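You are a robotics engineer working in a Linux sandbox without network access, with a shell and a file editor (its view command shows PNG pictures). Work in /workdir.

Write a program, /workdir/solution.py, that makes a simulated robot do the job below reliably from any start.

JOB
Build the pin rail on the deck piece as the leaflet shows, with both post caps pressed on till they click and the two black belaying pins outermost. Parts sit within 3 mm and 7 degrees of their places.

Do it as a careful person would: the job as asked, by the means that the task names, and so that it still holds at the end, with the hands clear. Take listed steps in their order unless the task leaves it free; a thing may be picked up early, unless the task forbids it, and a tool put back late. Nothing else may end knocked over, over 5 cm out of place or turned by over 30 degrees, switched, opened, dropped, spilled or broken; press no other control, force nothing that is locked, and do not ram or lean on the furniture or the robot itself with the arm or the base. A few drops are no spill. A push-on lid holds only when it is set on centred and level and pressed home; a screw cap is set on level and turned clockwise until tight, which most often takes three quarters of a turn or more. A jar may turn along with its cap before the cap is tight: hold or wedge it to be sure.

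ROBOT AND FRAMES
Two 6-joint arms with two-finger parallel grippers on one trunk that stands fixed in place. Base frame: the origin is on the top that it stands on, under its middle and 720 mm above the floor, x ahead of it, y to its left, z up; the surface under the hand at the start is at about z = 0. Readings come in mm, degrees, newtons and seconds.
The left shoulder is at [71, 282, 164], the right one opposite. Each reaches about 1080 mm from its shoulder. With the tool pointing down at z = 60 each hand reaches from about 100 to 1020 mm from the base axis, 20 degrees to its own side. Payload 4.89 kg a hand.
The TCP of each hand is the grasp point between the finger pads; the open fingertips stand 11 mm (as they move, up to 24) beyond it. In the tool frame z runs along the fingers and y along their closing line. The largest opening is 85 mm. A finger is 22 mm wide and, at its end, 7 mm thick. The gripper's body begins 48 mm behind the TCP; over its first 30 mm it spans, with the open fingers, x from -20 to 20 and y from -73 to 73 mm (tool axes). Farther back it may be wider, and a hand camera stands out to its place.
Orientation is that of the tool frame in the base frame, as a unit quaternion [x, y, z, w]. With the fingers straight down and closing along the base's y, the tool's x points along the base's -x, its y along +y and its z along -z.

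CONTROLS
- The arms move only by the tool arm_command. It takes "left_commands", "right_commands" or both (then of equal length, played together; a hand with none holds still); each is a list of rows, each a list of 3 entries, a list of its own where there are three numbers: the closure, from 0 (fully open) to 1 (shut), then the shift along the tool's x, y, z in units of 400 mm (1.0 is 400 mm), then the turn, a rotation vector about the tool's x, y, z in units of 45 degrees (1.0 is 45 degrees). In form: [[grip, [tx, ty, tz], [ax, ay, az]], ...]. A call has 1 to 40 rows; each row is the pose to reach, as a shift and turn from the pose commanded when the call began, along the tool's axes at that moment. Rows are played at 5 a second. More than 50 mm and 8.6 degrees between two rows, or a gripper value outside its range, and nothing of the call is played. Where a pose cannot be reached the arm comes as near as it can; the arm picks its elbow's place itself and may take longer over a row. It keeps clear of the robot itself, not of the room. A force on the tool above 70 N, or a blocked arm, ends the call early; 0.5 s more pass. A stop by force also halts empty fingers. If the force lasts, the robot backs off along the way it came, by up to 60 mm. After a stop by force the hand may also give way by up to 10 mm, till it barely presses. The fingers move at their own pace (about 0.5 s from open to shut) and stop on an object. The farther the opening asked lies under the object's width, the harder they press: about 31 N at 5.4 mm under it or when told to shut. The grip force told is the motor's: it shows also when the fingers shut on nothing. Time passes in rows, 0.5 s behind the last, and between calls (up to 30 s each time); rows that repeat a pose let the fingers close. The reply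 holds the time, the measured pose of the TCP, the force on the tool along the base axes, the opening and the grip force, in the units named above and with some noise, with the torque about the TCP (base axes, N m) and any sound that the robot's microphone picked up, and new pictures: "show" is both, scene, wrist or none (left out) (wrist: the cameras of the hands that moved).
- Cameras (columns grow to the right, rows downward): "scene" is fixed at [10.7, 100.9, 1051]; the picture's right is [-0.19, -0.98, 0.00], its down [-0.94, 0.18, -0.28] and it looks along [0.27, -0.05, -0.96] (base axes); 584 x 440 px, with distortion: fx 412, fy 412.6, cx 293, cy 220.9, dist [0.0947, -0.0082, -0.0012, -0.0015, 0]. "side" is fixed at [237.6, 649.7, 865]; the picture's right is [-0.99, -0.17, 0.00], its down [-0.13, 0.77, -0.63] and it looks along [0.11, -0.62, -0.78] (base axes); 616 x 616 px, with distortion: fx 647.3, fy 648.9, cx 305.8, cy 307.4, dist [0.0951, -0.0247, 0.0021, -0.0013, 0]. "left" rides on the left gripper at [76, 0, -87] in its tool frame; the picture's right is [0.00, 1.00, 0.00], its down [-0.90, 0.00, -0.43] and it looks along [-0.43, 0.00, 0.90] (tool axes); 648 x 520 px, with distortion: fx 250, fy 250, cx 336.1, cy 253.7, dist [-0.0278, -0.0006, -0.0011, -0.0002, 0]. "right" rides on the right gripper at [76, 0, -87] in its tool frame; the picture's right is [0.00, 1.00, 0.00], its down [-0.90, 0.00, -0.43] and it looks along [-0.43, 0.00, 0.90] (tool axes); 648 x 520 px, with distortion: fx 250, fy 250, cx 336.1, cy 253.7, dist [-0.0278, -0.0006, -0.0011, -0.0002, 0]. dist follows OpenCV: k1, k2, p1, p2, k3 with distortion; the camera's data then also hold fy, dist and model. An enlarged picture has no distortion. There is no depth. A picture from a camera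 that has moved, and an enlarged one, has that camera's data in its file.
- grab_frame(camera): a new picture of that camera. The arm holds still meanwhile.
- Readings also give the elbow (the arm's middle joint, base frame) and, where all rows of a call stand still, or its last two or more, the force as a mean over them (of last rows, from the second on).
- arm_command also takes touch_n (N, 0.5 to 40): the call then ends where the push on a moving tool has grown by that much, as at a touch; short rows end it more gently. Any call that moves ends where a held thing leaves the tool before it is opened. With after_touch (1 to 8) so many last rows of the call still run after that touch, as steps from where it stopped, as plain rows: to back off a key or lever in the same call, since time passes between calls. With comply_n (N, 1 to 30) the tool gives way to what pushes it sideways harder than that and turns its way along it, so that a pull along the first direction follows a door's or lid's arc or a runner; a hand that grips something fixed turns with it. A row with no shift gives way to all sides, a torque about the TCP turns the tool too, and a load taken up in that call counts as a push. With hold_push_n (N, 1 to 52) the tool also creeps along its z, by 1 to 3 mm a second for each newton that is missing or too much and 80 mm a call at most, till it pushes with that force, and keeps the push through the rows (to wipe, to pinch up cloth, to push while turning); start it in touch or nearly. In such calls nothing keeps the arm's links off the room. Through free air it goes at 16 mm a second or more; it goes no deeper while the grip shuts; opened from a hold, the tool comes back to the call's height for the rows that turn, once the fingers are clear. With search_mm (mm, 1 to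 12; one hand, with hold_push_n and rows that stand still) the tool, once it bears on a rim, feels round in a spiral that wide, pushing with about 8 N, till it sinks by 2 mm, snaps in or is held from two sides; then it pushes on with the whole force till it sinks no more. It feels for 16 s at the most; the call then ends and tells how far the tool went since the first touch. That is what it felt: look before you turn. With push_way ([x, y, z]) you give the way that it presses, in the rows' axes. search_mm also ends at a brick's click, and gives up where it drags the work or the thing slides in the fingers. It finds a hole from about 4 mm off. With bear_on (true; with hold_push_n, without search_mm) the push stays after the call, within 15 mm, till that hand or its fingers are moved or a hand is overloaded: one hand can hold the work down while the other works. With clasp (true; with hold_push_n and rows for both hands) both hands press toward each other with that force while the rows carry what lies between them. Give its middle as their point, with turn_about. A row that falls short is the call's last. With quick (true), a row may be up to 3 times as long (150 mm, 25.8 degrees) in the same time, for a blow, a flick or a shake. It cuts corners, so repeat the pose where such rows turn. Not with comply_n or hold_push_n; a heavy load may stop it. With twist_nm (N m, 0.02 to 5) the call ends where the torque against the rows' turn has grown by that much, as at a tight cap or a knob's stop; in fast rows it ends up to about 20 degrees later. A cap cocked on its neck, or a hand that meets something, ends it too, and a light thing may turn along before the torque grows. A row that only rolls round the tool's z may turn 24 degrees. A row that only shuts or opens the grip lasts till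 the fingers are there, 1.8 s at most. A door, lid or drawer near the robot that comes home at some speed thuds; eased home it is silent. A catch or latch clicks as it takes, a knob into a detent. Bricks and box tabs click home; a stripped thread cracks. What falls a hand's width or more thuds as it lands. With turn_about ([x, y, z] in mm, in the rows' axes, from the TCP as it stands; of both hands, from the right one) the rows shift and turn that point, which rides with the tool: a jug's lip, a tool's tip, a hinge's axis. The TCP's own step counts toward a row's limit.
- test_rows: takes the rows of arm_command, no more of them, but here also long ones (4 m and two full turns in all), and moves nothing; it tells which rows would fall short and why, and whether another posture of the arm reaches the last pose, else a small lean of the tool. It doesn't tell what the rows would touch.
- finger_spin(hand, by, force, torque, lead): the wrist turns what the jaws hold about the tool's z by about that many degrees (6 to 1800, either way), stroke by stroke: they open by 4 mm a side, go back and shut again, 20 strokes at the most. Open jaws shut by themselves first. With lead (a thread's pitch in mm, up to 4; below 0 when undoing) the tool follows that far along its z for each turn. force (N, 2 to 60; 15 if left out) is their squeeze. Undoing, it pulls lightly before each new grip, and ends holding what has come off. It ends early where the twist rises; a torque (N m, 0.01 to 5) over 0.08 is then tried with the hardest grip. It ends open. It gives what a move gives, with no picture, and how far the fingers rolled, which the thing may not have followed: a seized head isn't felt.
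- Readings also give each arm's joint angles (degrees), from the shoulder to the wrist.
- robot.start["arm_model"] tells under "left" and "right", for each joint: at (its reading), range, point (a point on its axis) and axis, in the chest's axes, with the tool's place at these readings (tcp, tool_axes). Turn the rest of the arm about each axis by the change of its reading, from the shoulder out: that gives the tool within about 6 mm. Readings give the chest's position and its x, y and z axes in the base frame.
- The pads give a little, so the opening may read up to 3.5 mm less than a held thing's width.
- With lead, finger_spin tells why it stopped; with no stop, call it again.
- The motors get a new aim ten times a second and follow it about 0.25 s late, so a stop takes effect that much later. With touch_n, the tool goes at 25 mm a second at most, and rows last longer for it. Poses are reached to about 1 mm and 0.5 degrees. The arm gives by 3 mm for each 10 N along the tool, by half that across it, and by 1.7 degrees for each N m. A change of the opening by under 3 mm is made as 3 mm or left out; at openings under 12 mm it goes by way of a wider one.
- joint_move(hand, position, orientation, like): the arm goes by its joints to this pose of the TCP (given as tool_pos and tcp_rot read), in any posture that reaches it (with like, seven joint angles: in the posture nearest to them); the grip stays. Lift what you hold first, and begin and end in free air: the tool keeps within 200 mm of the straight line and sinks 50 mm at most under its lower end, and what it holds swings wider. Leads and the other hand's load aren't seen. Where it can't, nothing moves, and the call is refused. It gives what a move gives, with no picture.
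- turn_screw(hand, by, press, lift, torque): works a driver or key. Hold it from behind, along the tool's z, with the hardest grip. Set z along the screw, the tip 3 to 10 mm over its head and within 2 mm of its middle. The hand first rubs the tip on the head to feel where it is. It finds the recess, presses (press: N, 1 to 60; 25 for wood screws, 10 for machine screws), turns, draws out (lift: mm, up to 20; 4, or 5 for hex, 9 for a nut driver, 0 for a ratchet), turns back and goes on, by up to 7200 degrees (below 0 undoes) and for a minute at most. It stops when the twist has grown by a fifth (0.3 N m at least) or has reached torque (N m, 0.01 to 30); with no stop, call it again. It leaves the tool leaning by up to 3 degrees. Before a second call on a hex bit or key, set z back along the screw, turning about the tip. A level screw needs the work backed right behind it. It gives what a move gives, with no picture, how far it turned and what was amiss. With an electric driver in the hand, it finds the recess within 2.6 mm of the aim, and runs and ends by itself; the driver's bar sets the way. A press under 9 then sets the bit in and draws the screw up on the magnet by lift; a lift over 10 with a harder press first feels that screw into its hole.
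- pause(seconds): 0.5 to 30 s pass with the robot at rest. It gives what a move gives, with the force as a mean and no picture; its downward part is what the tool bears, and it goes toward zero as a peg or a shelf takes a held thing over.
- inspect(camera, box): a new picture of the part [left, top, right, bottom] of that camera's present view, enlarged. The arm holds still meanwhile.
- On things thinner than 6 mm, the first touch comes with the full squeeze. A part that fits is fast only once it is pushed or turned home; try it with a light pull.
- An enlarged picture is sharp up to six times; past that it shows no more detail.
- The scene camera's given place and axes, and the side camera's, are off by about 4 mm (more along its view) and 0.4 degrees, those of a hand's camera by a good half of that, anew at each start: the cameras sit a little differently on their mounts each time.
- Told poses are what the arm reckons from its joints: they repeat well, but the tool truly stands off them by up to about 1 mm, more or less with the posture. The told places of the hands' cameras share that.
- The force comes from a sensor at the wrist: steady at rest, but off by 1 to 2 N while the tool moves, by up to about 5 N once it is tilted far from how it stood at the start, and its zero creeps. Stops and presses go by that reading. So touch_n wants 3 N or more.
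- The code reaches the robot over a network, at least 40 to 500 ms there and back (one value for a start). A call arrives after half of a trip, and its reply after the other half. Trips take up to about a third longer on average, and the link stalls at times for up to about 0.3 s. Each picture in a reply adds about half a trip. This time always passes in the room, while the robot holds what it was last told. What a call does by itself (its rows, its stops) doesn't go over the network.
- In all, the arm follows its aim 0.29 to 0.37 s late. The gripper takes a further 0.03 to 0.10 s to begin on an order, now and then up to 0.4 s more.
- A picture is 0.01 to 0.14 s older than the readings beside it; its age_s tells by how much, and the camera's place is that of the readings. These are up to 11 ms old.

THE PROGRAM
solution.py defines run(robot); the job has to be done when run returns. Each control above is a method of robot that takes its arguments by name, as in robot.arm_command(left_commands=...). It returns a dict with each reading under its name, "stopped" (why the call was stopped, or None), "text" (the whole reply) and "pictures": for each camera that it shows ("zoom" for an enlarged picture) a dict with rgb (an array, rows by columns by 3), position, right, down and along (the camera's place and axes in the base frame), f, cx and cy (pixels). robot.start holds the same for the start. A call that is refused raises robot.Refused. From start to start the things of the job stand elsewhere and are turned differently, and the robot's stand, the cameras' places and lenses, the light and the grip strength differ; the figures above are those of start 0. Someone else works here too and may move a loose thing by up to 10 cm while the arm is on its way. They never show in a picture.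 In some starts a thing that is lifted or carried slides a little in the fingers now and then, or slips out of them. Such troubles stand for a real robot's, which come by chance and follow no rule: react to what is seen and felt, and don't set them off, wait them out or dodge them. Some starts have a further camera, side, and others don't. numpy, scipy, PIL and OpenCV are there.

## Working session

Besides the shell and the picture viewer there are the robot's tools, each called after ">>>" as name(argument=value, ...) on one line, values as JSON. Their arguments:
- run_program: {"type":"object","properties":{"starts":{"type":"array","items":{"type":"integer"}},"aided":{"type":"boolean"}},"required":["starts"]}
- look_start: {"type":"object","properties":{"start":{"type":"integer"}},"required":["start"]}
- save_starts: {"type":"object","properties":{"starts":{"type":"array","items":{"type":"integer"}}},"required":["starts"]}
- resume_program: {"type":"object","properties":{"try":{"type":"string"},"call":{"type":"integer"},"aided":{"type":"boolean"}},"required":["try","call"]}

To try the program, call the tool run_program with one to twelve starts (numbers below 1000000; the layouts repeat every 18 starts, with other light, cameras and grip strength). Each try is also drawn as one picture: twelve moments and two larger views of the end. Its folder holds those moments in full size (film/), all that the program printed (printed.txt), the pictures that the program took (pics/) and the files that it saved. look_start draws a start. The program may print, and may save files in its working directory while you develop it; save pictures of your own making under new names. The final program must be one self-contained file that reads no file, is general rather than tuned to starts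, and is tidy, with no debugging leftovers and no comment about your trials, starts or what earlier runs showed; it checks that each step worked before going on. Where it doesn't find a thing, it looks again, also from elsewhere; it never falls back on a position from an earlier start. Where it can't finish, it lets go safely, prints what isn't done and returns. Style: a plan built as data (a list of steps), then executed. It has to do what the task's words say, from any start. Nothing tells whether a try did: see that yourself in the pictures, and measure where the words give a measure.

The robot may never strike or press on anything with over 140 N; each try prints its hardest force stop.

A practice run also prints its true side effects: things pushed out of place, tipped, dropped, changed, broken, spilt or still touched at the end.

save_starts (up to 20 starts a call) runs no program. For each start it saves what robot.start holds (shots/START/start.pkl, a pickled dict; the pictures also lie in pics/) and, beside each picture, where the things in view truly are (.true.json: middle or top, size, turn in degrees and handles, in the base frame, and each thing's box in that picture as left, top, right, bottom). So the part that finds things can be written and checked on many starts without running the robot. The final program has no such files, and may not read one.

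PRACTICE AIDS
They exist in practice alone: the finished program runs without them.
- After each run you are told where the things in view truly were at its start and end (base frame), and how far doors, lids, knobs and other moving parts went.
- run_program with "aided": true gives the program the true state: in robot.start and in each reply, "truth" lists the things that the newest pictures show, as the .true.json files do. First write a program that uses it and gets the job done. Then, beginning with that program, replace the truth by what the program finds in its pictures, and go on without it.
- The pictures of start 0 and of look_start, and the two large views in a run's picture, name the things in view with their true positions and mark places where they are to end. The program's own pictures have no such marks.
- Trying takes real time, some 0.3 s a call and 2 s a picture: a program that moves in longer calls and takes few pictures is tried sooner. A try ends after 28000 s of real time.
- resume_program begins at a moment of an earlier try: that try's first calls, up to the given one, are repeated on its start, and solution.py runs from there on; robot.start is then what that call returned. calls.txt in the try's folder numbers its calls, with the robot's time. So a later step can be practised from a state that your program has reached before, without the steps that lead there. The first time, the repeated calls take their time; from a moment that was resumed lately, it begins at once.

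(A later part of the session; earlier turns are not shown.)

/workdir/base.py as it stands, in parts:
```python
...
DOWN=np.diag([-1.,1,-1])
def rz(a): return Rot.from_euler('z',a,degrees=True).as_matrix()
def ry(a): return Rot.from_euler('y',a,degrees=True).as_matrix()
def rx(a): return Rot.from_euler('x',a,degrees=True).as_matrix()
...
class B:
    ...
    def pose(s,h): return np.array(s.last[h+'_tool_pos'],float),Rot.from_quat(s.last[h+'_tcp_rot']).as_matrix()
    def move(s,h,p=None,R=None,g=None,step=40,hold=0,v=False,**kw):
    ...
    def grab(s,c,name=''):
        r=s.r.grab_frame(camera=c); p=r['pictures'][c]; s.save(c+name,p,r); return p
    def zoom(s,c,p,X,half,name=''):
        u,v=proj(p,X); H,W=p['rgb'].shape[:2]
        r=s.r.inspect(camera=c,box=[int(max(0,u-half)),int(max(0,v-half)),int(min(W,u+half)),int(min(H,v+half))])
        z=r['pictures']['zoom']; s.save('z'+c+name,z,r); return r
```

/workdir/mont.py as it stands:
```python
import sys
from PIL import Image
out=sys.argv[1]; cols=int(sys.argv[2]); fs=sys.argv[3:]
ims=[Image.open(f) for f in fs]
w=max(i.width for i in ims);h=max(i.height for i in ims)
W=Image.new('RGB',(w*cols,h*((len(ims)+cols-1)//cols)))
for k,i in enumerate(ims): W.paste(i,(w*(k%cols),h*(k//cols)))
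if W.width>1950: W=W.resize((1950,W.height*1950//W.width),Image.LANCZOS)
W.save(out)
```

>>> run_program(starts=[11], aided=true)

```text
start 11: the program ran to its end; ended at 167 s after 120 calls; force stops 0; side effects: none; picture: runs/004_start11/film.png
truly, at the start (base frame, mm): bitt post middle [390.0, 175.0, 60.0], turned -90.0 degrees; bitt post middle [390.0, 230.0, 60.0], turned -90.0 degrees; pin rail middle [243.0, 0.0, 16.0], turned -90.0 degrees; iron belaying pin middle [395.0, -230.0, 40.0], turned -90.0 degrees; wooden belaying pin middle [395.0, -175.0, 40.0], turned -90.0 degrees; wooden belaying pin middle [330.0, -175.0, 40.0], turned -90.0 degrees; wooden belaying pin middle [330.0, -230.0, 40.0], turned -90.0 degrees; wooden belaying pin middle [265.0, -230.0, 40.0], turned -90.0 degrees; iron belaying pin middle [265.0, -175.0, 40.0], turned -90.0 degrees; post cap middle [287.0, 189.0, 21.0], turned 71.0 degrees; post cap middle [447.0, 244.0, 21.0], turned -65.0 degrees; pin rail leaflet middle [612.0, 30.0, 133.0], turned -94.0 degrees; deck piece middle [330.0, 0.0, 22.0], turned -90.0 degrees; pin rail board middle [340.0, 0.0, 16.0], turned -90.0 degrees
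truly, at the end (base frame, mm): bitt post middle [331.0, -104.0, 71.0], turned -90.0 degrees; bitt post middle [331.0, 104.0, 71.0], turned -90.0 degrees; pin rail middle [331.0, -1.0, 107.0], turned -90.0 degrees; iron belaying pin middle [331.0, -71.0, 113.0], turned -88.0 degrees; wooden belaying pin middle [331.0, -42.0, 113.0], turned -61.0 degrees; wooden belaying pin middle [330.0, -175.0, 40.0], turned -90.0 degrees; wooden belaying pin middle [330.0, -230.0, 40.0], turned -90.0 degrees; wooden belaying pin middle [265.0, -230.0, 40.0], turned -90.0 degrees; iron belaying pin middle [265.0, -175.0, 40.0], turned -90.0 degrees; post cap middle [331.0, -104.0, 126.0], turned 70.0 degrees; post cap middle [330.0, 104.0, 128.0], turned 109.0 degrees; deck piece middle [330.0, 0.0, 22.0], turned -90.0 degrees; pin rail board middle [340.0, 0.0, 16.0], turned -90.0 degrees; pin rail leaflet middle [612.0, 30.0, 133.0], turned -94.0 degrees
 -175.  220.] err [-0.4 -1.3  0.2] [ 0.46  0.34 -0.23] F [0.1, -0.1, 0.2] gap 30.0 0.1 J [16.9, -11.1, 0.0, 118.6, 107.3, 89.5, 17.2] t 147.8 None
right to [ 395. -175.   64.] err [-1.5 -0.4  1.2] [ 0.23  0.34 -0.23] F [0.4, 0.0, 0.0] gap 30.0 0.0 J [17.1, 2.5, 0.0, 133.3, 135.6, 89.7, 17.4] t 149.4 None
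right to [ 395. -175.   64.] err [-1.1 -0.6  0.7] [ 0.34  0.34 -0.23] F [0.2, -0.1, 0.1] gap 11.6 37.3 J [17.1, 2.6, 0.0, 133.4, 135.8, 89.7, 17.4] t 151.3 None
right to [ 395. -175.  100.] err [-1.2 -0.6  0.1] [ 0.34  0.34 -0.23] F [0.5, -0.1, -0.8] gap 11.6 36.4 J [17.1, -1.8, 0.0, 130.7, 128.7, 89.7, 17.4] t 152.9 None
right to [ 395. -175.  240.] err [-0.7 -0.5  0.5] [ 0.34  0.34 -0.23] F [0.4, -0.2, -0.1] gap 11.6 36.3 J [17.1, -11.9, 0.0, 116.2, 104.1, 89.7, 17.4] t 154.6 None
right to [ 330. -100.  240.] err [-0.6 -0.4  1.2] [ 0.34  0.23 -0.23] F [0.2, -0.6, 0.2] gap 11.6 37.1 J [31.0, -11.4, 0.0, 115.8, 104.3, 89.6, 31.2] t 156.1 None
right to [330. -42. 220.] err [-0.2 -0.4  0.9] [ 0.23  0.34 -0.23] F [0.7, -0.7, 0.1] gap 11.6 36.8 J [37.5, -3.7, 0.0, 112.3, 108.5, 89.6, 37.7] t 157.8 None
right to [330. -42. 175.] err [-0.7 -0.2  1. ] [ 0.34  0.23 -0.23] F [0.0, -0.3, 0.4] gap 11.6 37.0 J [37.5, -1.2, 0.0, 117.1, 115.8, 89.6, 37.8] t 159.6 None
right to [330. -42. 142.] err [-0.9 -0.3  1.2] [ 0.34  0.34 -0.23] F [0.3, -0.1, 0.2] gap 11.6 37.0 J [37.5, 1.2, 0.0, 120.1, 121.3, 89.6, 37.8] t 163.2 None
clock: 163.2
left_tool_pos: [380.1, 250.6, 233.4]
left_tcp_rot: [-0.001, 0.966, -0.258, -0.004]
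left_force: [-0.6, 1.2, 0.4]
left_torque: [-0.1, -0.08, 0.04]
left_finger_gap: 45.2
left_grip_force: 0.0
left_joint angles: [-15.7, -25.7, 0.0, 128.6, 93.7, 61.5, -17.9]
left_elbow: [-115.0, 364.0, 547.0]
right_tool_pos: [329.1, -42.3, 143.2]
right_tcp_rot: [0.002, 1.0, 0.003, -0.003]
right_force: [0.3, -0.1, 0.2]
right_torque: [0.03, 0.02, 0.01]
right_finger_gap: 11.6
right_grip_force: 37.0
right_joint angles: [37.5, 1.2, 0.0, 120.1, 121.3, 89.6, 37.8]
right_elbow: [62.9, -409.0, 589.0]
right joints allow a turn about the tool's z of: [130.0, -210.0]
chest position: [-0.1, 0.0, 164.0]
chest axes: [[1.0, 0.0, 0.0], [0.0, 1.0, 0.0], [0.0, 0.0, 1.0]]
right to [330. -42. 142.] err [-1.  -0.2  1.3] [ 0.34  0.34 -0.23] F [0.2, 0.4, 0.2] gap 19.6 0.1 J [37.5, 1.2, 0.0, 120.1, 121.3, 89.6, 37.8] t 164.9 None
right to [330. -42. 220.] err [ 0.  -0.5  0.9] [ 0.34  0.23 -0.23] F [0.1, 0.0, -0.2] gap 20.0 0.0 J [37.4, -3.7, 0.0, 112.4, 108.7, 89.6, 37.7] t 166.2 None
```

```bash
cd /workdir; R=runs/004_start11; grep -v -E '^(left_|right_|chest|clock)' $R/printed.txt | sed 's/J \[[^]]*\]//' | cut -c1-220; ls $R/*.png
```

```text
left to [480. 200. 330.] err [ 0.  -0.2 -0.2] [-0.11 -0.11  0.  ] F [0.1, -0.1, 0.1] gap 85.3 0.2  t 1.6 None
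right to [ 400. -300.  330.] err [-0.3 -0.3  0. ] [ 0.   -0.23  0.11] F [0.3, 0.0, 0.1] gap 85.3 0.0  t 3.1 None
left to [390. 175. 160.] err [ 0.2 -0.1 -0.1] [0. 0. 0.] F [0.0, 0.3, 0.3] gap 85.3 0.1  t 4.9 None
right to [350. -20. 200.] err [ 0.1 -0.7 -0.1] [-0.1  -0.2  -0.11] F [0.7, 2.0, 2.5] gap 85.3 0.1  t 7.4 None
left to [390. 175.  88.] err [-0.1 -0.3  0.1] [0.   0.11 0.  ] F [-0.4, -0.6, 0.3] gap 45.2 0.2  t 8.7 None
left to [390. 175.  88.] err [-0.3 -0.2  0. ] [0. 0. 0.] F [-0.5, 0.1, -0.1] gap 21.6 37.0  t 10.3 None
left joints allow a turn about the tool's z of: [190.0, -150.0]
left to [390. 175. 120.] err [-0.4  0.   0.2] [0.   0.   0.11] F [-0.2, 0.1, 0.3] gap 21.6 37.2  t 12.5 None
left to [330. 104. 230.] err [-0.2 -0.8  0.1] [0.   0.   0.11] F [0.2, -0.2, -0.2] gap 21.6 37.0  t 14.2 None
right to [ 380. -250.  200.] err [-1.1 -0.4  0.4] [ 0.38  0.14 -0.08] F [0.1, 1.4, 1.0] gap 85.3 0.0  t 17.5 None
left to [ 330. -104.  190.] err [-0.1 -0.8  0.2] [0. 0. 0.] F [-0.5, 0.0, 0.3] gap 21.6 36.3  t 19.5 None
left to [ 330. -104.  119.] err [ 0.3 -0.5  0. ] [0. 0. 0.] F [-0.8, 0.0, 0.3] gap 21.6 36.3  t 21.2 None
left to [ 330. -104.   99.] err [ 0.  -0.4 15.2] [0. 0. 0.] F [-0.7, -0.1, 0.9] gap 21.6 36.8  t 23.2 stopped in row 4 (left hand): the force on the tool changed by as much as was asked; the commanded pose now lies on th
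left joints allow a turn about the tool's z of: [220.0, -120.0]
stopped in row 4 (left hand): the force on the tool changed by as much as was asked; the commanded pose now lies on the row's line, as far along as the tool got
left to [ 330.  -104.4  114.2] err [ 0.   0.  -0.1] [0. 0. 0.] F [-0.4, -0.3, 0.1] gap 45.2 0.0  t 24.9 None
left to [ 330. -104.  190.] err [-0.1  0.  -0.3] [0.   0.   0.11] F [-0.5, 0.1, 0.4] gap 45.2 0.1  t 26.1 None
left to [390. 230. 190.] err [-0.4 -0.2 -0.7] [-0.23  0.    0.  ] F [-0.3, -0.3, 0.0] gap 45.2 0.1  t 28.8 None
left to [390. 230.  88.] err [-0.6 -0.3  0.2] [0.   0.11 0.  ] F [-0.1, 0.1, 0.1] gap 45.2 0.1  t 30.2 None
left to [390. 230.  88.] err [-0.6 -0.3  0.5] [0. 0. 0.] F [-0.1, 0.0, 0.9] gap 21.6 36.5  t 32.1 None
left to [390. 230. 190.] err [-0.3 -0.5  0.3] [0. 0. 0.] F [-0.3, -0.1, -0.5] gap 21.6 36.5  t 34.4 None
left to [330. 104. 190.] err [-0.3  0.2 -0.3] [0. 0. 0.] F [-0.3, 0.4, 0.2] gap 21.6 37.0  t 36.0 None
left to [330. 104. 119.] err [0.1 0.2 0. ] [0. 0. 0.] F [0.1, 0.3, 0.0] gap 21.6 37.0  t 37.6 None
left to [330. 104.  99.] err [-0.2  0.   2.6] [0.   0.   0.11] F [-0.1, 0.6, 0.7] gap 21.6 37.2  t 40.5 stopped in row 7 (left hand): the force on the tool changed by as much as was asked; the commanded pose now lies on 
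left joints allow a turn about the tool's z of: [200.0, -140.0]
stopped in row 7 (left hand): the force on the tool changed by as much as was asked; the commanded pose now lies on the row's line, as far along as the tool got
left to [329.8 104.  101.6] err [ 0.   0.  -0.1] [0. 0. 0.] F [0.2, 0.9, 0.5] gap 45.2 0.0  t 42.1 None
left to [330. 104. 190.] err [-0.3  0.2  0.3] [-0.11 -0.11 -0.  ] F [-0.1, 0.0, -0.3] gap 45.2 0.1  t 43.6 None
left to [243.   0. 190.] err [ 0.2  0.2 -0.2] [-0.08 -0.08 -0.08] F [-0.1, 0.0, -0.2] gap 45.2 0.2  t 47.4 None
left to [243.   0.  35.] err [-0.1  0.5  0.5] [-0.    0.16 -0.08] F [0.0, 0.3, 0.0] gap 45.2 0.1  t 49.6 None
left to [243.   0.  35.] err [0.  0.3 0.2] [-0.    0.16 -0.08] F [-0.1, 0.2, 0.0] gap 26.0 36.5  t 51.3 None
left to [243.   0. 165.] err [-0.2  0.5  0.3] [-0.    0.16 -0.08] F [-0.3, 0.1, -1.2] gap 26.0 37.1  t 53.3 None
left to [330.   0. 165.] err [0.1 0.2 0.1] [-0.    0.16 -0.08] F [-0.4, 0.4, -0.9] gap 26.0 36.7  t 54.8 None
left to [330.   0. 153.] err [0.  0.3 0.6] [-0.    0.16 -0.08] F [-0.6, 0.0, -0.4] gap 26.0 36.5  t 56.2 None
left to [330.   0. 124.] err [0.1 0.2 2.1] [-0.    0.16 -0.08] F [-0.9, 1.2, 5.1] gap 26.0 36.9  t 60.3 None
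left joints allow a turn about the tool's z of: [120.0, -220.0]
left to [330.   0. 124.] err [0.1 0.2 2. ] [ 0.    0.   -0.08] F [-0.2, 0.0, 0.2] gap 45.2 0.0  t 62.4 None
left to [330.   0. 200.] err [-0.1  0.6  0.1] [ 0.    0.   -0.08] F [-0.2, 0.8, -0.5] gap 45.2 0.0  t 63.6 None
left to [287. 189. 200.] err [0.3 0.3 0.1] [-0.23 -0.23 -0.34] F [0.6, -0.1, -0.8] gap 45.2 0.1  t 66.9 None
left to [287. 189.  90.] err [-0.3  0.4  0. ] [0.11 0.11 0.11] F [-0.4, 0.2, 0.0] gap 45.2 0.1  t 68.4 None
left to [287.  189.   35.5] err [0.5 0.1 0.7] [0.   0.   0.11] F [0.2, 0.1, 0.2] gap 45.2 0.0  t 70.2 None
left to [287.  189.   35.5] err [0.3 0.2 0.6] [0.   0.   0.11] F [0.1, 0.1, 0.9] gap 19.6 37.3  t 72.0 None
left to [287. 189. 190.] err [0.  0.2 0.5] [0.   0.   0.11] F [0.2, 0.0, 0.0] gap 19.6 37.0  t 74.3 None
left to [ 330. -104.  190.] err [-0.6 -0.5  0. ] [ 0.25  0.07 -0.17] F [-0.4, 0.4, -0.5] gap 19.6 36.9  t 76.8 None
left to [ 330. -104.  156.] err [0.  0.  0.1] [-0.34  0.11 -0.34] F [-0.3, -0.4, 0.0] gap 19.6 36.6  t 78.6 None
left to [ 330. -104.  138.] err [ 0.4 -0.1  4.4] [-0.34  0.11 -0.34] F [-0.2, -0.3, 1.3] gap 19.6 36.6  t 81.9 stopped in row 9 (left hand): the force on the tool changed by as much as was asked; the commanded pose now l
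left joints allow a turn about the tool's z of: [220.0, -120.0]
stopped in row 9 (left hand): the force on the tool changed by as much as was asked; the commanded pose now lies on the row's line, as far along as the tool got
left to [ 330.4 -104.1  142.4] err [ 0.7 -0.9 -4.6] [ 0.46 -0.23  0.46] F [-4.0, 4.7, 46.3] gap 19.6 36.6  t 84.9 None
left joints allow a turn about the tool's z of: [220.0, -120.0]
heard: snap
left to [ 331.1 -105.   137.8] err [0.  0.2 0.3] [-0.    0.11  0.  ] F [-0.3, -0.1, 0.1] gap 45.2 0.1  t 87.7 None
left to [ 330. -104.  200.] err [ -1.4   1.1 -19.4] [0. 0. 0.] F [0.0, 0.3, 0.2] gap 45.2 0.1  t 88.9 None
left to [447. 244. 200.] err [  0.3   0.7 -20.7] [-0.14  0.33 -0.24] F [-0.4, 0.0, 0.2] gap 45.2 0.0  t 94.1 None
left to [447. 244.  90.] err [ -0.3   0.7 -20.5] [-0.13  0.22 -0.24] F [-0.1, 0.6, 0.0] gap 45.2 0.0  t 95.6 None
left to [447.  244.   35.5] err [ 1.2 -4.1 -8.7] [-2.48 -0.56 -0.36] F [-4.9, -13.6, 34.3] gap 48.9 15.7  t 97.7 None
left to [447.  244.   35.5] err [ 1.3  0.9 -2.4] [-0.1  -0.12 -0.48] F [-7.7, 4.3, 50.5] gap 19.2 32.3  t 100.3 None
left to [447. 244. 190.] err [ -0.3   0.6 -20.2] [-0.34 -0.03 -0.36] F [0.3, 0.6, -0.5] gap 19.2 31.6  t 102.5 None
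left to [330. 104. 190.] err [ -0.4   1.3 -20.2] [-0.02 -0.11 -0.51] F [-0.5, 0.3, 0.0] gap 19.2 32.0  t 107.2 None
left to [330. 104. 156.] err [ -0.2   0.7 -17.6] [-0.23 -0.23 -0.23] F [-1.0, -0.6, 7.3] gap 19.2 32.0  t 109.1 None
left to [330. 104. 138.] err [-0.6  0.3  0.6] [-0.11 -0.34  0.  ] F [0.3, 0.5, 3.3] gap 19.2 31.5  t 110.8 stopped in row 3 (left hand): the force on the tool changed by as much as was asked; the commanded pose now lies 
left joints allow a turn about the tool's z of: [200.0, -140.0]
stopped in row 3 (left hand): the force on the tool changed by as much as was asked; the commanded pose now lies on the row's line, as far along as the tool got
left to [329.4 104.3 138.6] err [ 0.8 -0.3 -0.9] [-0.11  0.11 -0.12] F [-5.7, 2.7, 43.4] gap 19.2 31.9  t 113.8 None
left joints allow a turn about the tool's z of: [200.0, -140.0]
left to [330.2 104.  137.7] err [0.1 0.1 1.1] [-0.   -0.11  0.23] F [-0.5, 0.1, -0.1] gap 45.2 0.1  t 117.0 None
left to [330. 104. 200.] err [ -0.7   1.1 -16.4] [ 0.    0.46 -0.23] F [-0.5, -0.2, -0.2] gap 45.2 0.1  t 118.3 None
left to [380. 150. 300.] err [  0.2   0.8 -16.9] [-0.11  0.11  0.  ] F [-0.1, 0.3, 0.3] gap 45.2 0.1  t 119.9 None
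left to [350.  30. 260.] err [ -0.2   0.3 -16.9] [ 0.41  0.24 -0.27] F [-2.2, 3.4, -0.7] gap 45.2 0.0  t 122.3 None
right to [ 380. -250.  220.] err [-0.3 -0.4  0.2] [ 0.23  0.23 -0.34] F [-0.3, -0.6, -0.4] gap 85.3 0.1  t 124.0 None
right to [ 395. -230.  220.] err [-0.6 -0.9  0.3] [ 0.23  0.23 -0.34] F [-0.2, -0.6, 0.3] gap 30.4 0.1  t 125.7 None
right to [ 395. -230.   64.] err [-0.8 -0.2  0.3] [ 0.23  0.23 -0.23] F [-0.2, -0.4, 0.4] gap 30.4 0.1  t 127.4 None
right to [ 395. -230.   64.] err [-0.9 -0.2  0.3] [ 0.23  0.23 -0.23] F [0.2, -0.4, 0.8] gap 11.6 36.6  t 129.2 None
right to [ 395. -230.  100.] err [-1.2 -0.4  0.6] [ 0.23  0.23 -0.34] F [0.4, -0.3, -0.8] gap 11.6 37.2  t 130.8 None
right to [ 395. -230.  240.] err [-1.  -0.1  0.7] [ 0.23  0.23 -0.34] F [0.4, -0.3, -0.3] gap 11.6 37.0  t 132.6 None
right to [ 330. -100.  240.] err [-0.5 -0.3  1. ] [ 0.23  0.23 -0.23] F [0.4, -0.6, 0.0] gap 11.6 36.9  t 134.2 None
left to [380. 250. 250.] err [ -0.1   0.5 -16.5] [-0.16  0.25  0.05] F [-0.7, 0.9, 0.3] gap 45.2 0.1  t 136.8 None
right to [330. -70. 220.] err [-0.4 -0.4  0.6] [ 0.23  0.23 -0.34] F [0.2, -0.8, 0.1] gap 11.6 37.0  t 137.8 None
right to [330. -70. 175.] err [-0.8 -0.2  0.9] [ 0.34  0.23 -0.23] F [0.1, -0.4, 0.2] gap 11.6 37.0  t 139.5 None
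right to [330. -70. 142.] err [-0.4  0.   1. ] [ 0.34  0.23 -0.23] F [0.3, -0.1, 0.6] gap 11.6 36.6  t 143.2 None
right joints allow a turn about the tool's z of: [140.0, -210.0]
right to [330. -70. 142.] err [-0.4  0.   1. ] [ 0.34  0.23 -0.23] F [0.5, -0.3, 0.7] gap 20.0 0.0  t 144.8 None
right to [330. -70. 220.] err [-0.5 -0.1  0.9] [ 0.34  0.23 -0.34] F [0.2, -0.1, -0.1] gap 20.0 0.1  t 146.1 None
right to [ 395. -175.  220.] err [-0.4 -1.3  0.2] [ 0.46  0.34 -0.23] F [0.1, -0.1, 0.2] gap 30.0 0.1  t 147.8 None
right to [ 395. -175.   64.] err [-1.5 -0.4  1.2] [ 0.23  0.34 -0.23] F [0.4, 0.0, 0.0] gap 30.0 0.0  t 149.4 None
right to [ 395. -175.   64.] err [-1.1 -0.6  0.7] [ 0.34  0.34 -0.23] F [0.2, -0.1, 0.1] gap 11.6 37.3  t 151.3 None
right to [ 395. -175.  100.] err [-1.2 -0.6  0.1] [ 0.34  0.34 -0.23] F [0.5, -0.1, -0.8] gap 11.6 36.4  t 152.9 None
right to [ 395. -175.  240.] err [-0.7 -0.5  0.5] [ 0.34  0.34 -0.23] F [0.4, -0.2, -0.1] gap 11.6 36.3  t 154.6 None
right to [ 330. -100.  240.] err [-0.6 -0.4  1.2] [ 0.34  0.23 -0.23] F [0.2, -0.6, 0.2] gap 11.6 37.1  t 156.1 None
right to [330. -42. 220.] err [-0.2 -0.4  0.9] [ 0.23  0.34 -0.23] F [0.7, -0.7, 0.1] gap 11.6 36.8  t 157.8 None
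right to [330. -42. 175.] err [-0.7 -0.2  1. ] [ 0.34  0.23 -0.23] F [0.0, -0.3, 0.4] gap 11.6 37.0  t 159.6 None
right to [330. -42. 142.] err [-0.9 -0.3  1.2] [ 0.34  0.34 -0.23] F [0.3, -0.1, 0.2] gap 11.6 37.0  t 163.2 None
right joints allow a turn about the tool's z of: [130.0, -210.0]
right to [330. -42. 142.] err [-1.  -0.2  1.3] [ 0.34  0.34 -0.23] F [0.2, 0.4, 0.2] gap 19.6 0.1  t 164.9 None
right to [330. -42. 220.] err [ 0.  -0.5  0.9] [ 0.34  0.23 -0.23] F [0.1, 0.0, -0.2] gap 20.0 0.0  t 166.2 None
runs/004_start11/000_left.png
runs/004_start11/001_zleftheld.png
runs/004_start11/002_left.png
runs/004_start11/003_zleftheld.png
runs/004_start11/004_right.png
runs/004_start11/005_zrightpost.png
runs/004_start11/006_zrightpost.png
runs/004_start11/007_left.png
runs/004_start11/008_zleftover.png
runs/004_start11/009_left.png
runs/004_start11/010_zleftover.png
runs/004_start11/011_right.png
runs/004_start11/012_zrightpostin.png
runs/004_start11/013_left.png
runs/004_start11/014_zleftrail.png
runs/004_start11/015_left.png
runs/004_start11/016_zleftrailover.png
runs/004_start11/017_zleftrailover.png
runs/004_start11/018_right.png
runs/004_start11/019_zrightrailover.png
runs/004_start11/020_left.png
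runs/004_start11/021_zleftcap.png
runs/004_start11/022_left.png
runs/004_start11/023_zleftcapover.png
runs/004_start11/024_zleftcapon.png
runs/004_start11/025_left.png
runs/004_start11/026_zleftcap.png
runs/004_start11/027_left.png
runs/004_start11/028_zleftcapover.png
runs/004_start11/029_zleftcapon.png
runs/004_start11/030_left.png
runs/004_start11/031_zleftpin.png
runs/004_start11/032_right.png
runs/004_start11/033_zrightpinover.png
runs/004_start11/034_left.png
runs/004_start11/035_zleftpin.png
runs/004_start11/036_right.png
runs/004_start11/037_zrightpinover.png
runs/004_start11/038_left.png
runs/004_start11/039_zleftend.png
runs/004_start11/film.png
```

View /workdir/runs/004_start11/film.png

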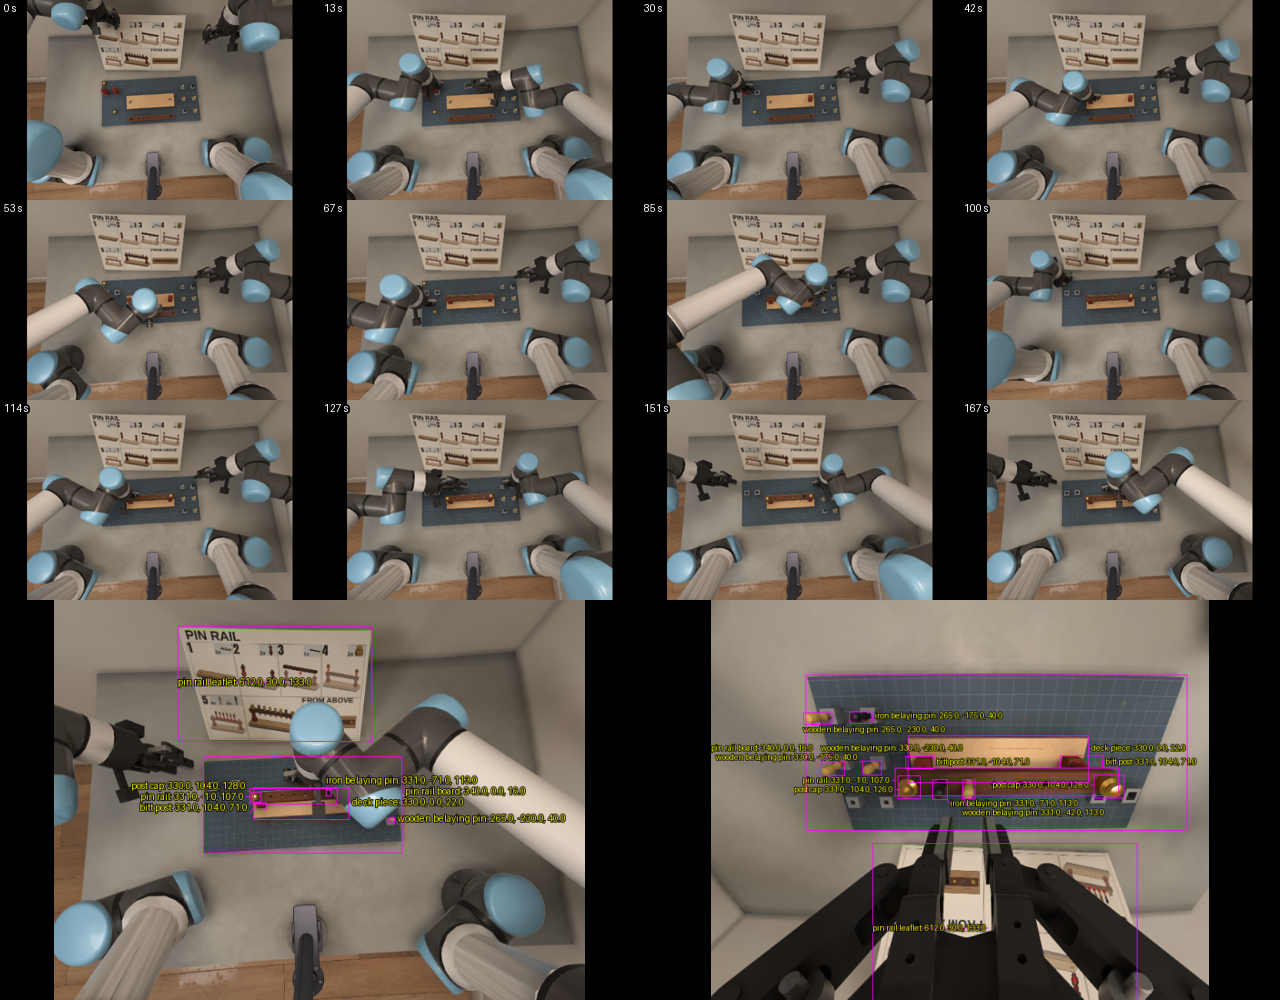

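```bash
cd /workdir; R=runs/004_start11; python3 mont.py tmp/m0.png 3 $R/002*.png $R/003*.png $R/005*.png $R/006*.png $R/008*.png $R/012*.png $R/014*.png $R/015*.png $R/016*.png; python3 mont.py tmp/m1.png 3 $R/019*.png $R/021*.png $R/023*.png $R/024*.png $R/031*.png $R/033*.png $R/035*.png $R/037*.png $R/039*.png; ls -l --time-style=full-iso $R/000_left.pkl $R/039*.pkl $R/pics/* | awk '{print $7,$9}' | sed -n '1,4p;80,90p'
```

```text
08:19:13.059716251 runs/004_start11/000_left.pkl
08:22:05.863122500 runs/004_start11/039_zleftend.pkl
00:00:00.000000000 runs/004_start11/pics/000_left.json
00:00:00.000000000 runs/004_start11/pics/000_left.png
00:00:00.000000000 runs/004_start11/pics/133_left.png
00:00:00.000000000 runs/004_start11/pics/134_zoom.json
00:00:00.000000000 runs/004_start11/pics/134_zoom.png
00:00:00.000000000 runs/004_start11/pics/138_right.json
00:00:00.000000000 runs/004_start11/pics/138_right.png
00:00:00.000000000 runs/004_start11/pics/139_zoom.json
00:00:00.000000000 runs/004_start11/pics/139_zoom.png
00:00:00.000000000 runs/004_start11/pics/143_left.json
00:00:00.000000000 runs/004_start11/pics/143_left.png
00:00:00.000000000 runs/004_start11/pics/144_zoom.json
00:00:00.000000000 runs/004_start11/pics/144_zoom.png
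```

View /workdir/tmp/m0.png

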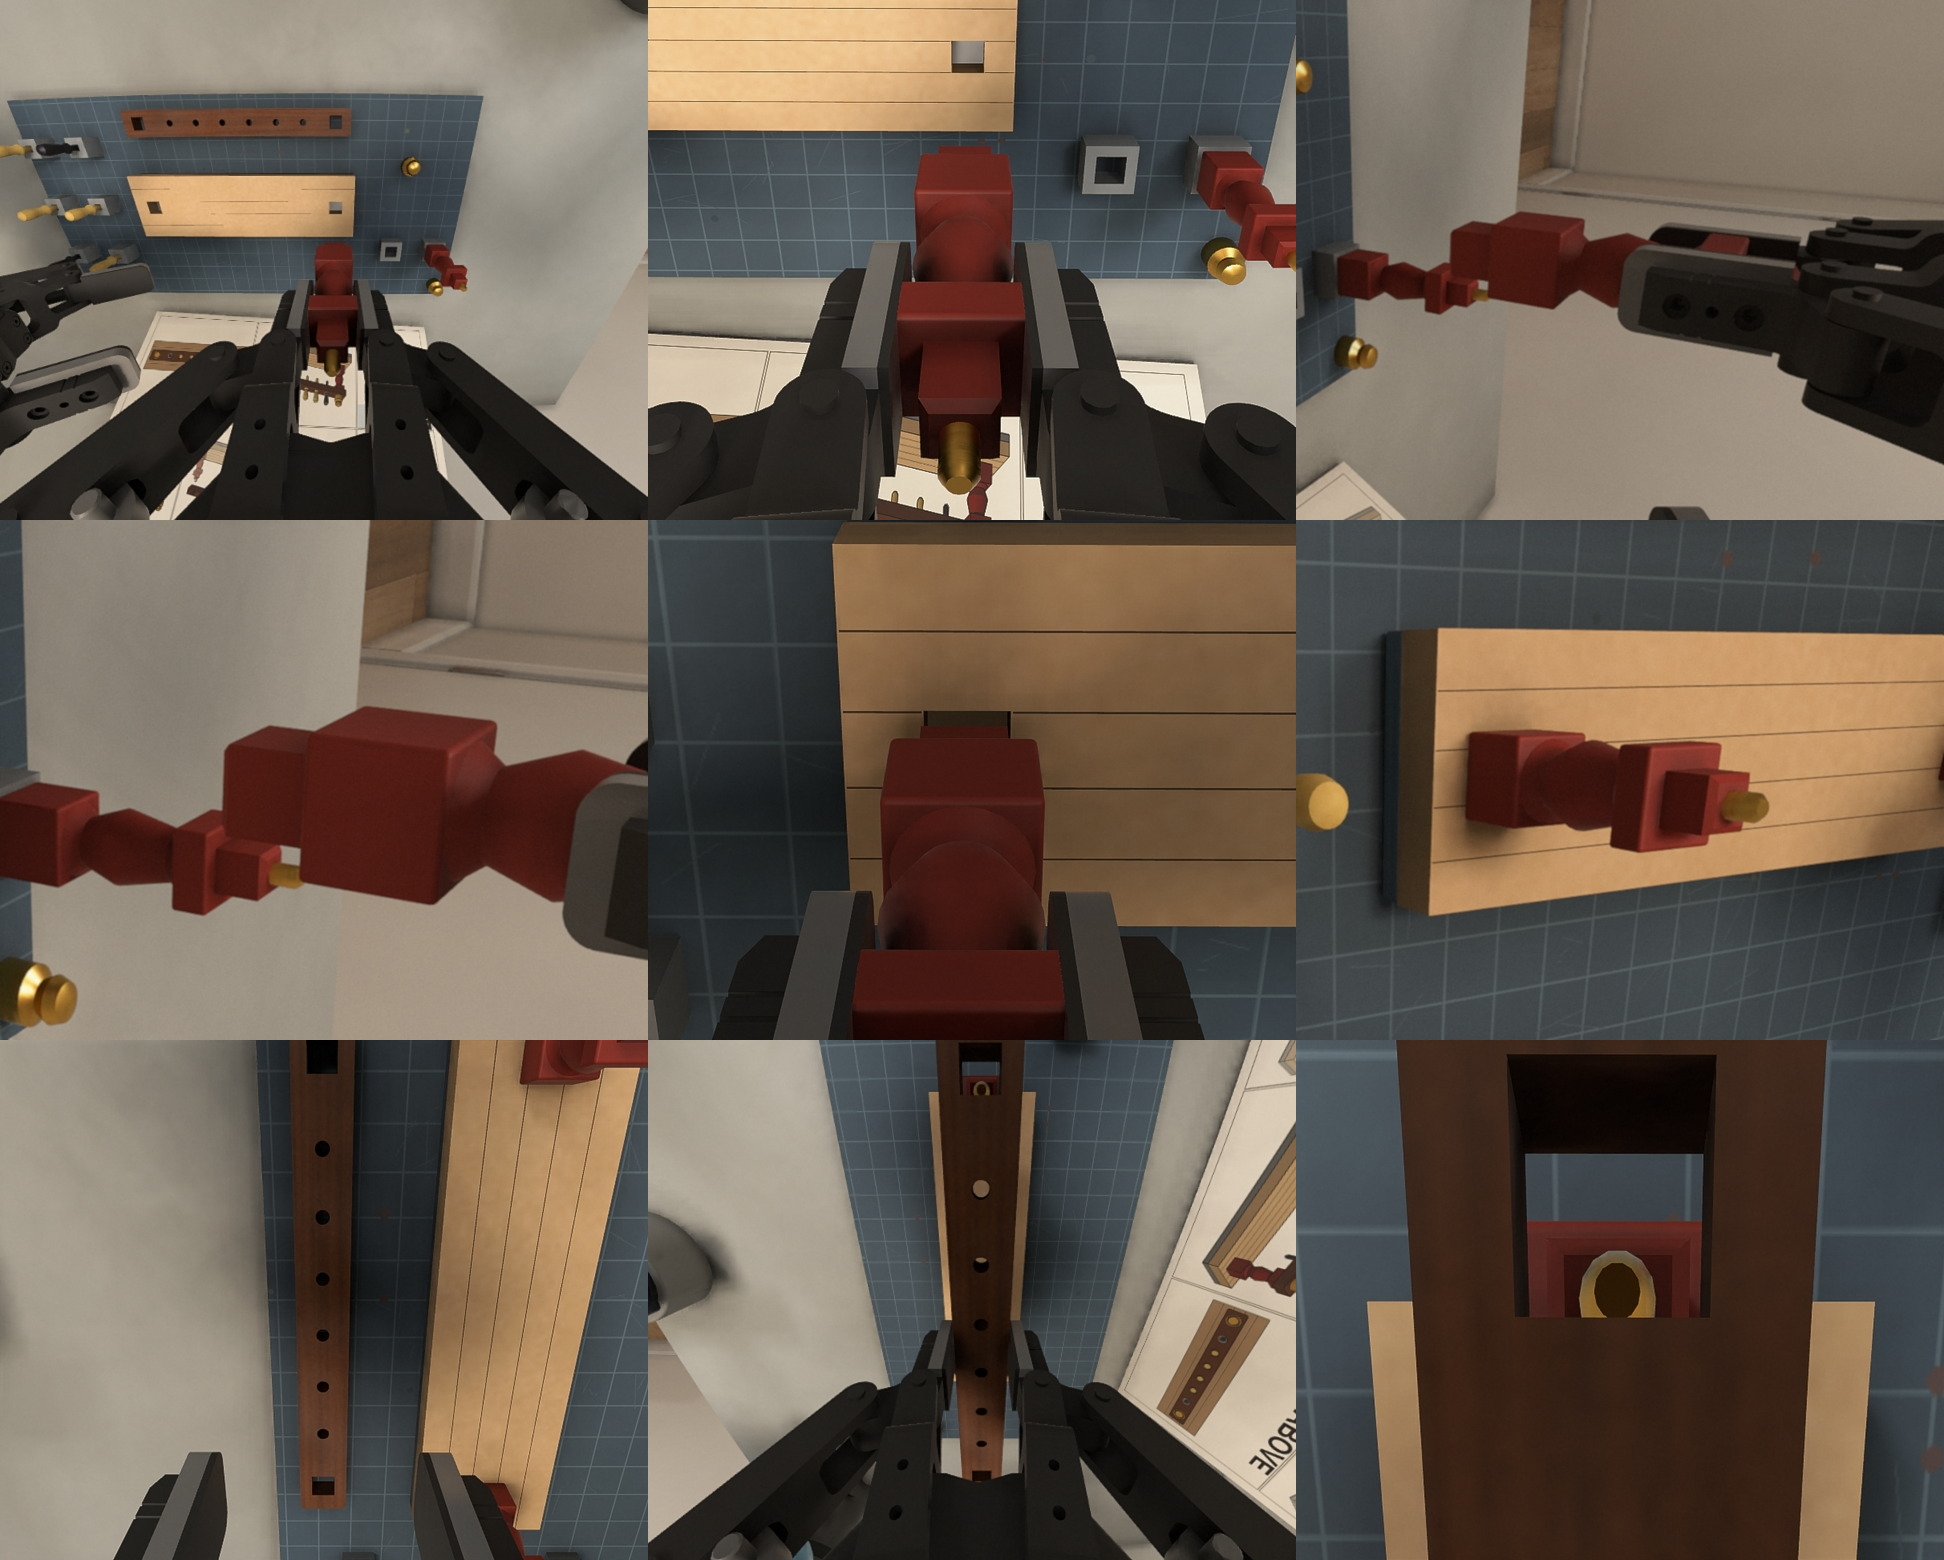

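View /workdir/tmp/m1.png

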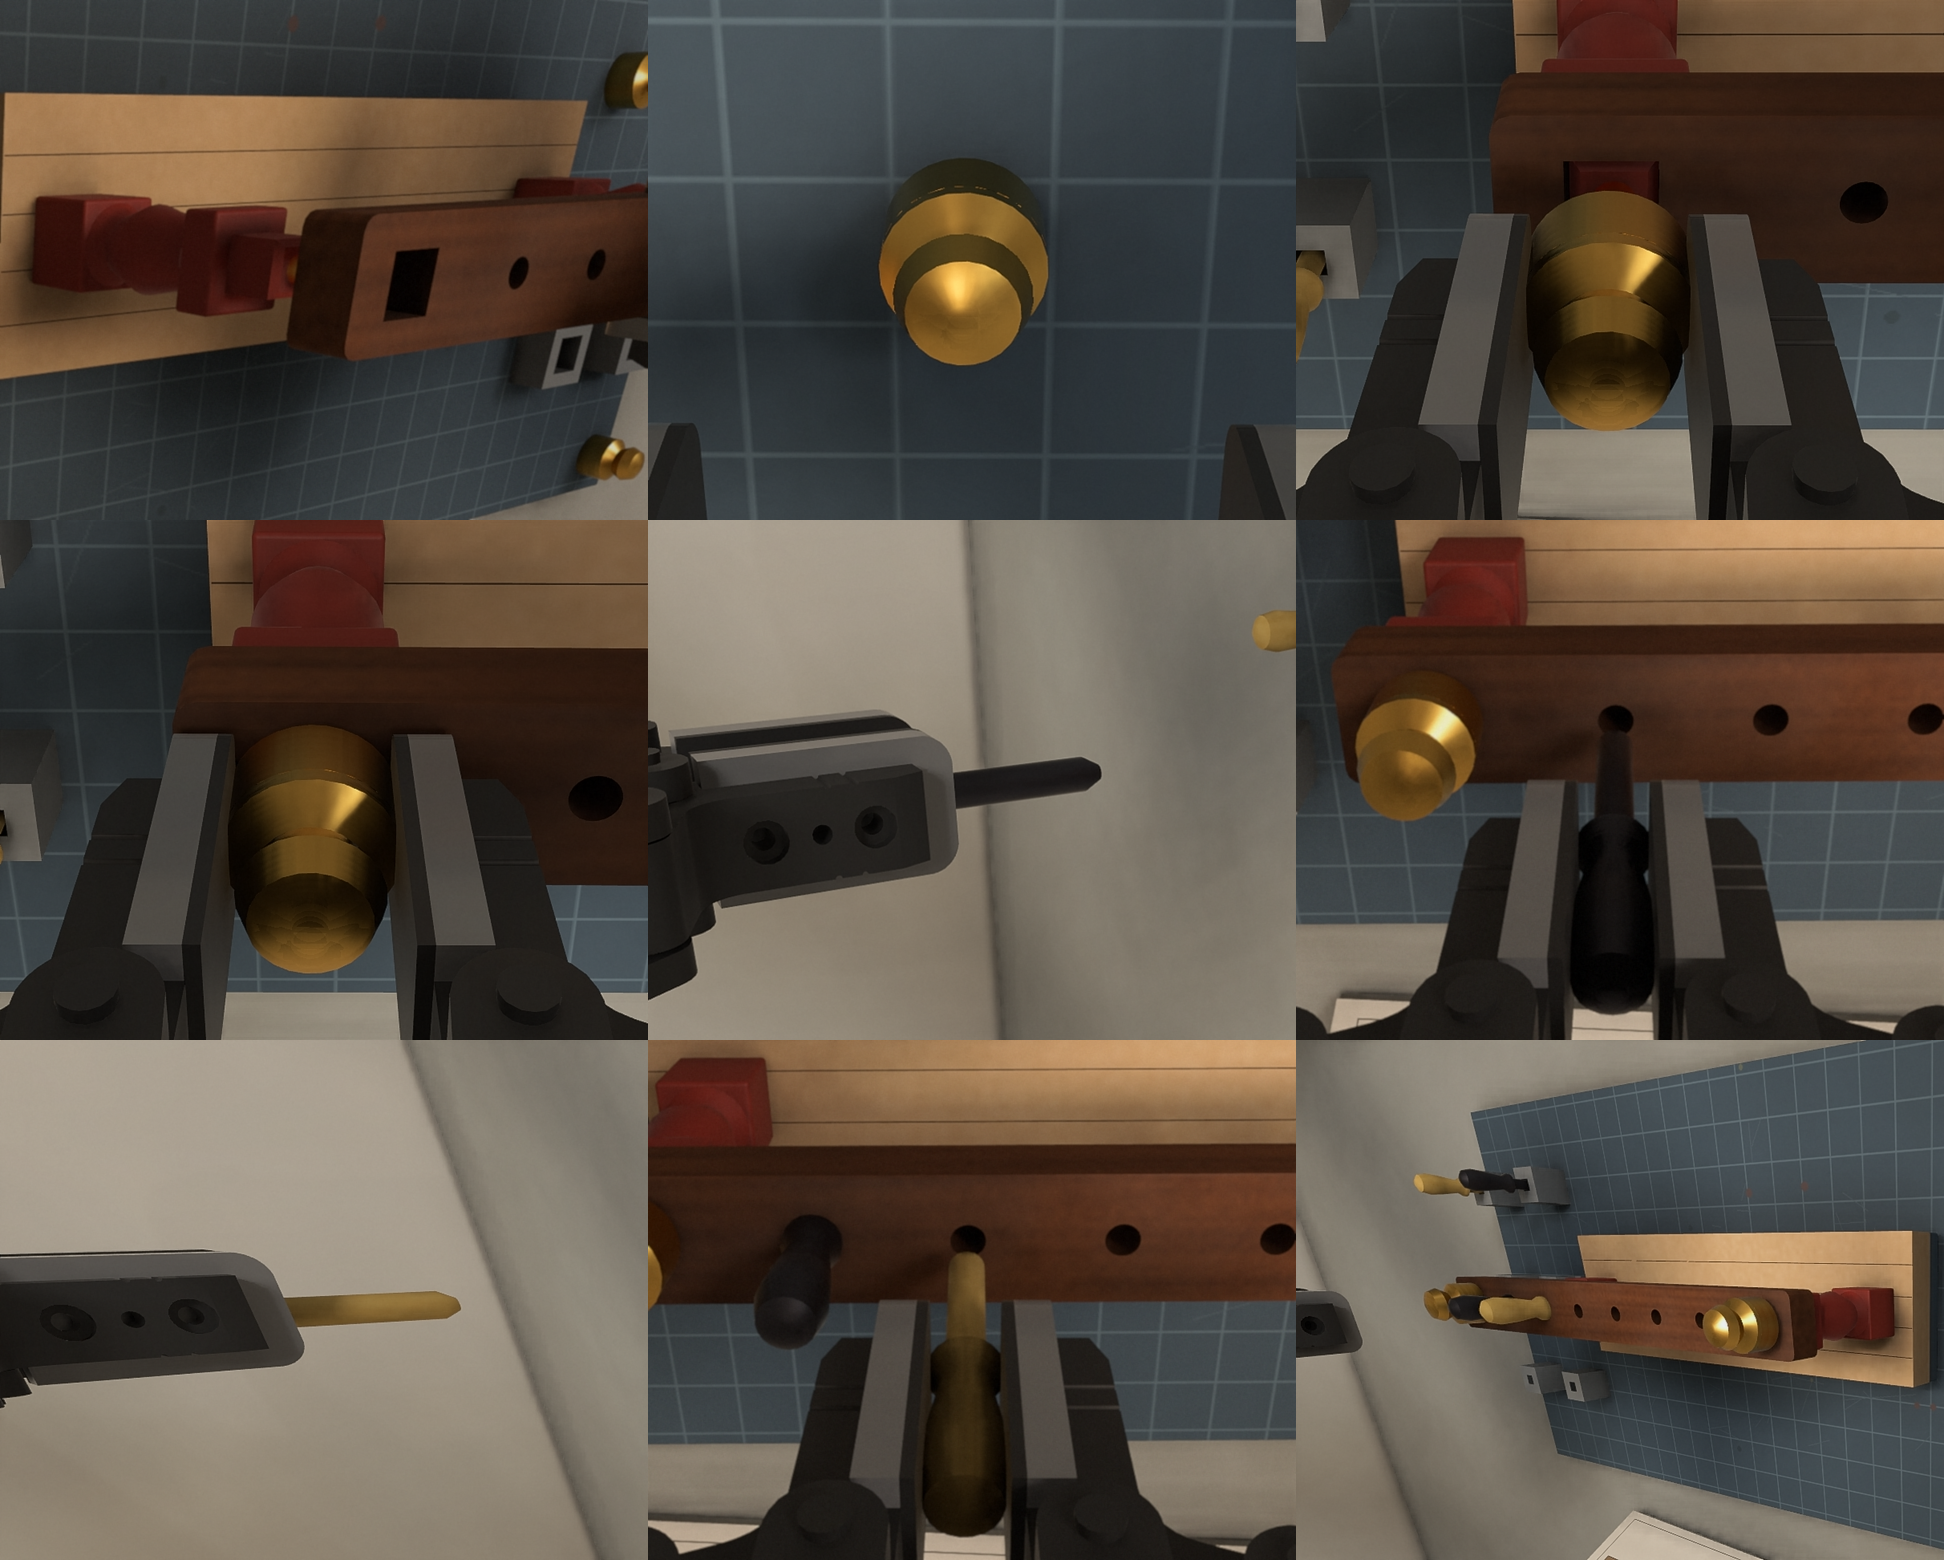

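```bash
cd /workdir; cat > ex3.py <<'EOF'
import time
G=lambda mm: 1-mm/85
def test(b,h,poses):
    p0,R0=b.cmd[h]
    rows=[[0.5,list(R0.T@(np.array(p)-p0)/400),list(Rot.from_matrix(R0.T@R).as_rotvec(degrees=True)/45)] for p,R in poses]
    t=time.time()
    try:
        r=b.r.test_rows(**{h+'_commands':rows}); print('TEST',h,poses[-1][0],round(time.time()-t,2),{k:v for k,v in r.items() if k not in('truth','pictures')})
    except b.r.Refused as e: print('REFUSED',e)
def run(robot):
    b=B(robot)
    d=[np.array(t['centre']) for t in robot.start['truth'] if t['name']=='bitt post'][0]-[60,175,25]
    b.move('left',[400,330,330],DOWN); b.move('right',[400,-330,330],DOWN)
    test(b,'left',[([330,0,200],DOWN)])
    test(b,'left',[([101,43,200],rz(-90)@DOWN),([101,43,30],rz(-90)@DOWN)])
    test(b,'left',[([30,0,300],rz(-90)@DOWN),([30,0,30],rz(-90)@DOWN)])
    test(b,'left',[([201,334,200],rz(-150)@DOWN),([201,334,30],rz(-150)@DOWN)])
    test(b,'left',[([246,322,200],rz(-150)@DOWN),([246,322,30],rz(-150)@DOWN)])
    test(b,'left',[([116,216,200],rz(90)@DOWN),([116,216,35],rz(90)@DOWN)])
    test(b,'right',[([201,0,200],rz(90)@DOWN),([201,334,200],rz(90)@DOWN),([201,334,30],rz(90)@DOWN)])
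    test(b,'left',[([400,-300,330],DOWN)])
    for h,s in(('left',1),('right',-1)):
        b.move(h,[330,s*400,250],ry(30)@DOWN,hold=3)
        p=b.grab(h); P,R=b.pose(h)
        b.zoom(h,p,P+R@[0,0,-5],110,'fingers')
        b.zoom(h,p,P+R@[0,47,-5],60,'finger'); b.zoom(h,p,P+R@[0,-47,-5],60,'finger')
        for off,R in [([20,0,130],ry(25)@DOWN),([80,0,130],DOWN),([0,-60*s,150],rz(-80*s)@DOWN),([0,60*s,150],rz(80*s)@DOWN),([30,90*s,130],rx(-30*s)@DOWN),([110,0,90],ry(30)@DOWN)]:
            b.move(h,d+off+[0,0,15],R,hold=3)
            p=b.grab(h); b.zoom(h,p,d,140,'deck')
        b.move(h,[400,s*330,330],DOWN)
    b.move('right',[300,-120,330],rx(90)@DOWN)
    b.move('left',[300,100,230],DOWN,hold=2)
    p=b.grab('right'); b.zoom('right',p,[300,100,330],150,'hand')
    b.move('left',[240,100,230],rz(-90)@DOWN,hold=2)
    p=b.grab('right')
    for g in(85,45,20,0):
        b.move('left',g=G(g),hold=2); b.zoom('right',p,[240,100,290],80,'hand%d'%g)
    b.move('left',[400,330,330],DOWN,g=0)
    b.move('right',[250,-150,250],rz(45)@rx(70)@DOWN,hold=2); b.grab('right','stand')
    b.move('right',[280,-30,200],rz(80)@rx(60)@DOWN,hold=2); b.grab('right','stand')
EOF
cat base.py ex3.py > solution.py
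```

```text
(no output)
```

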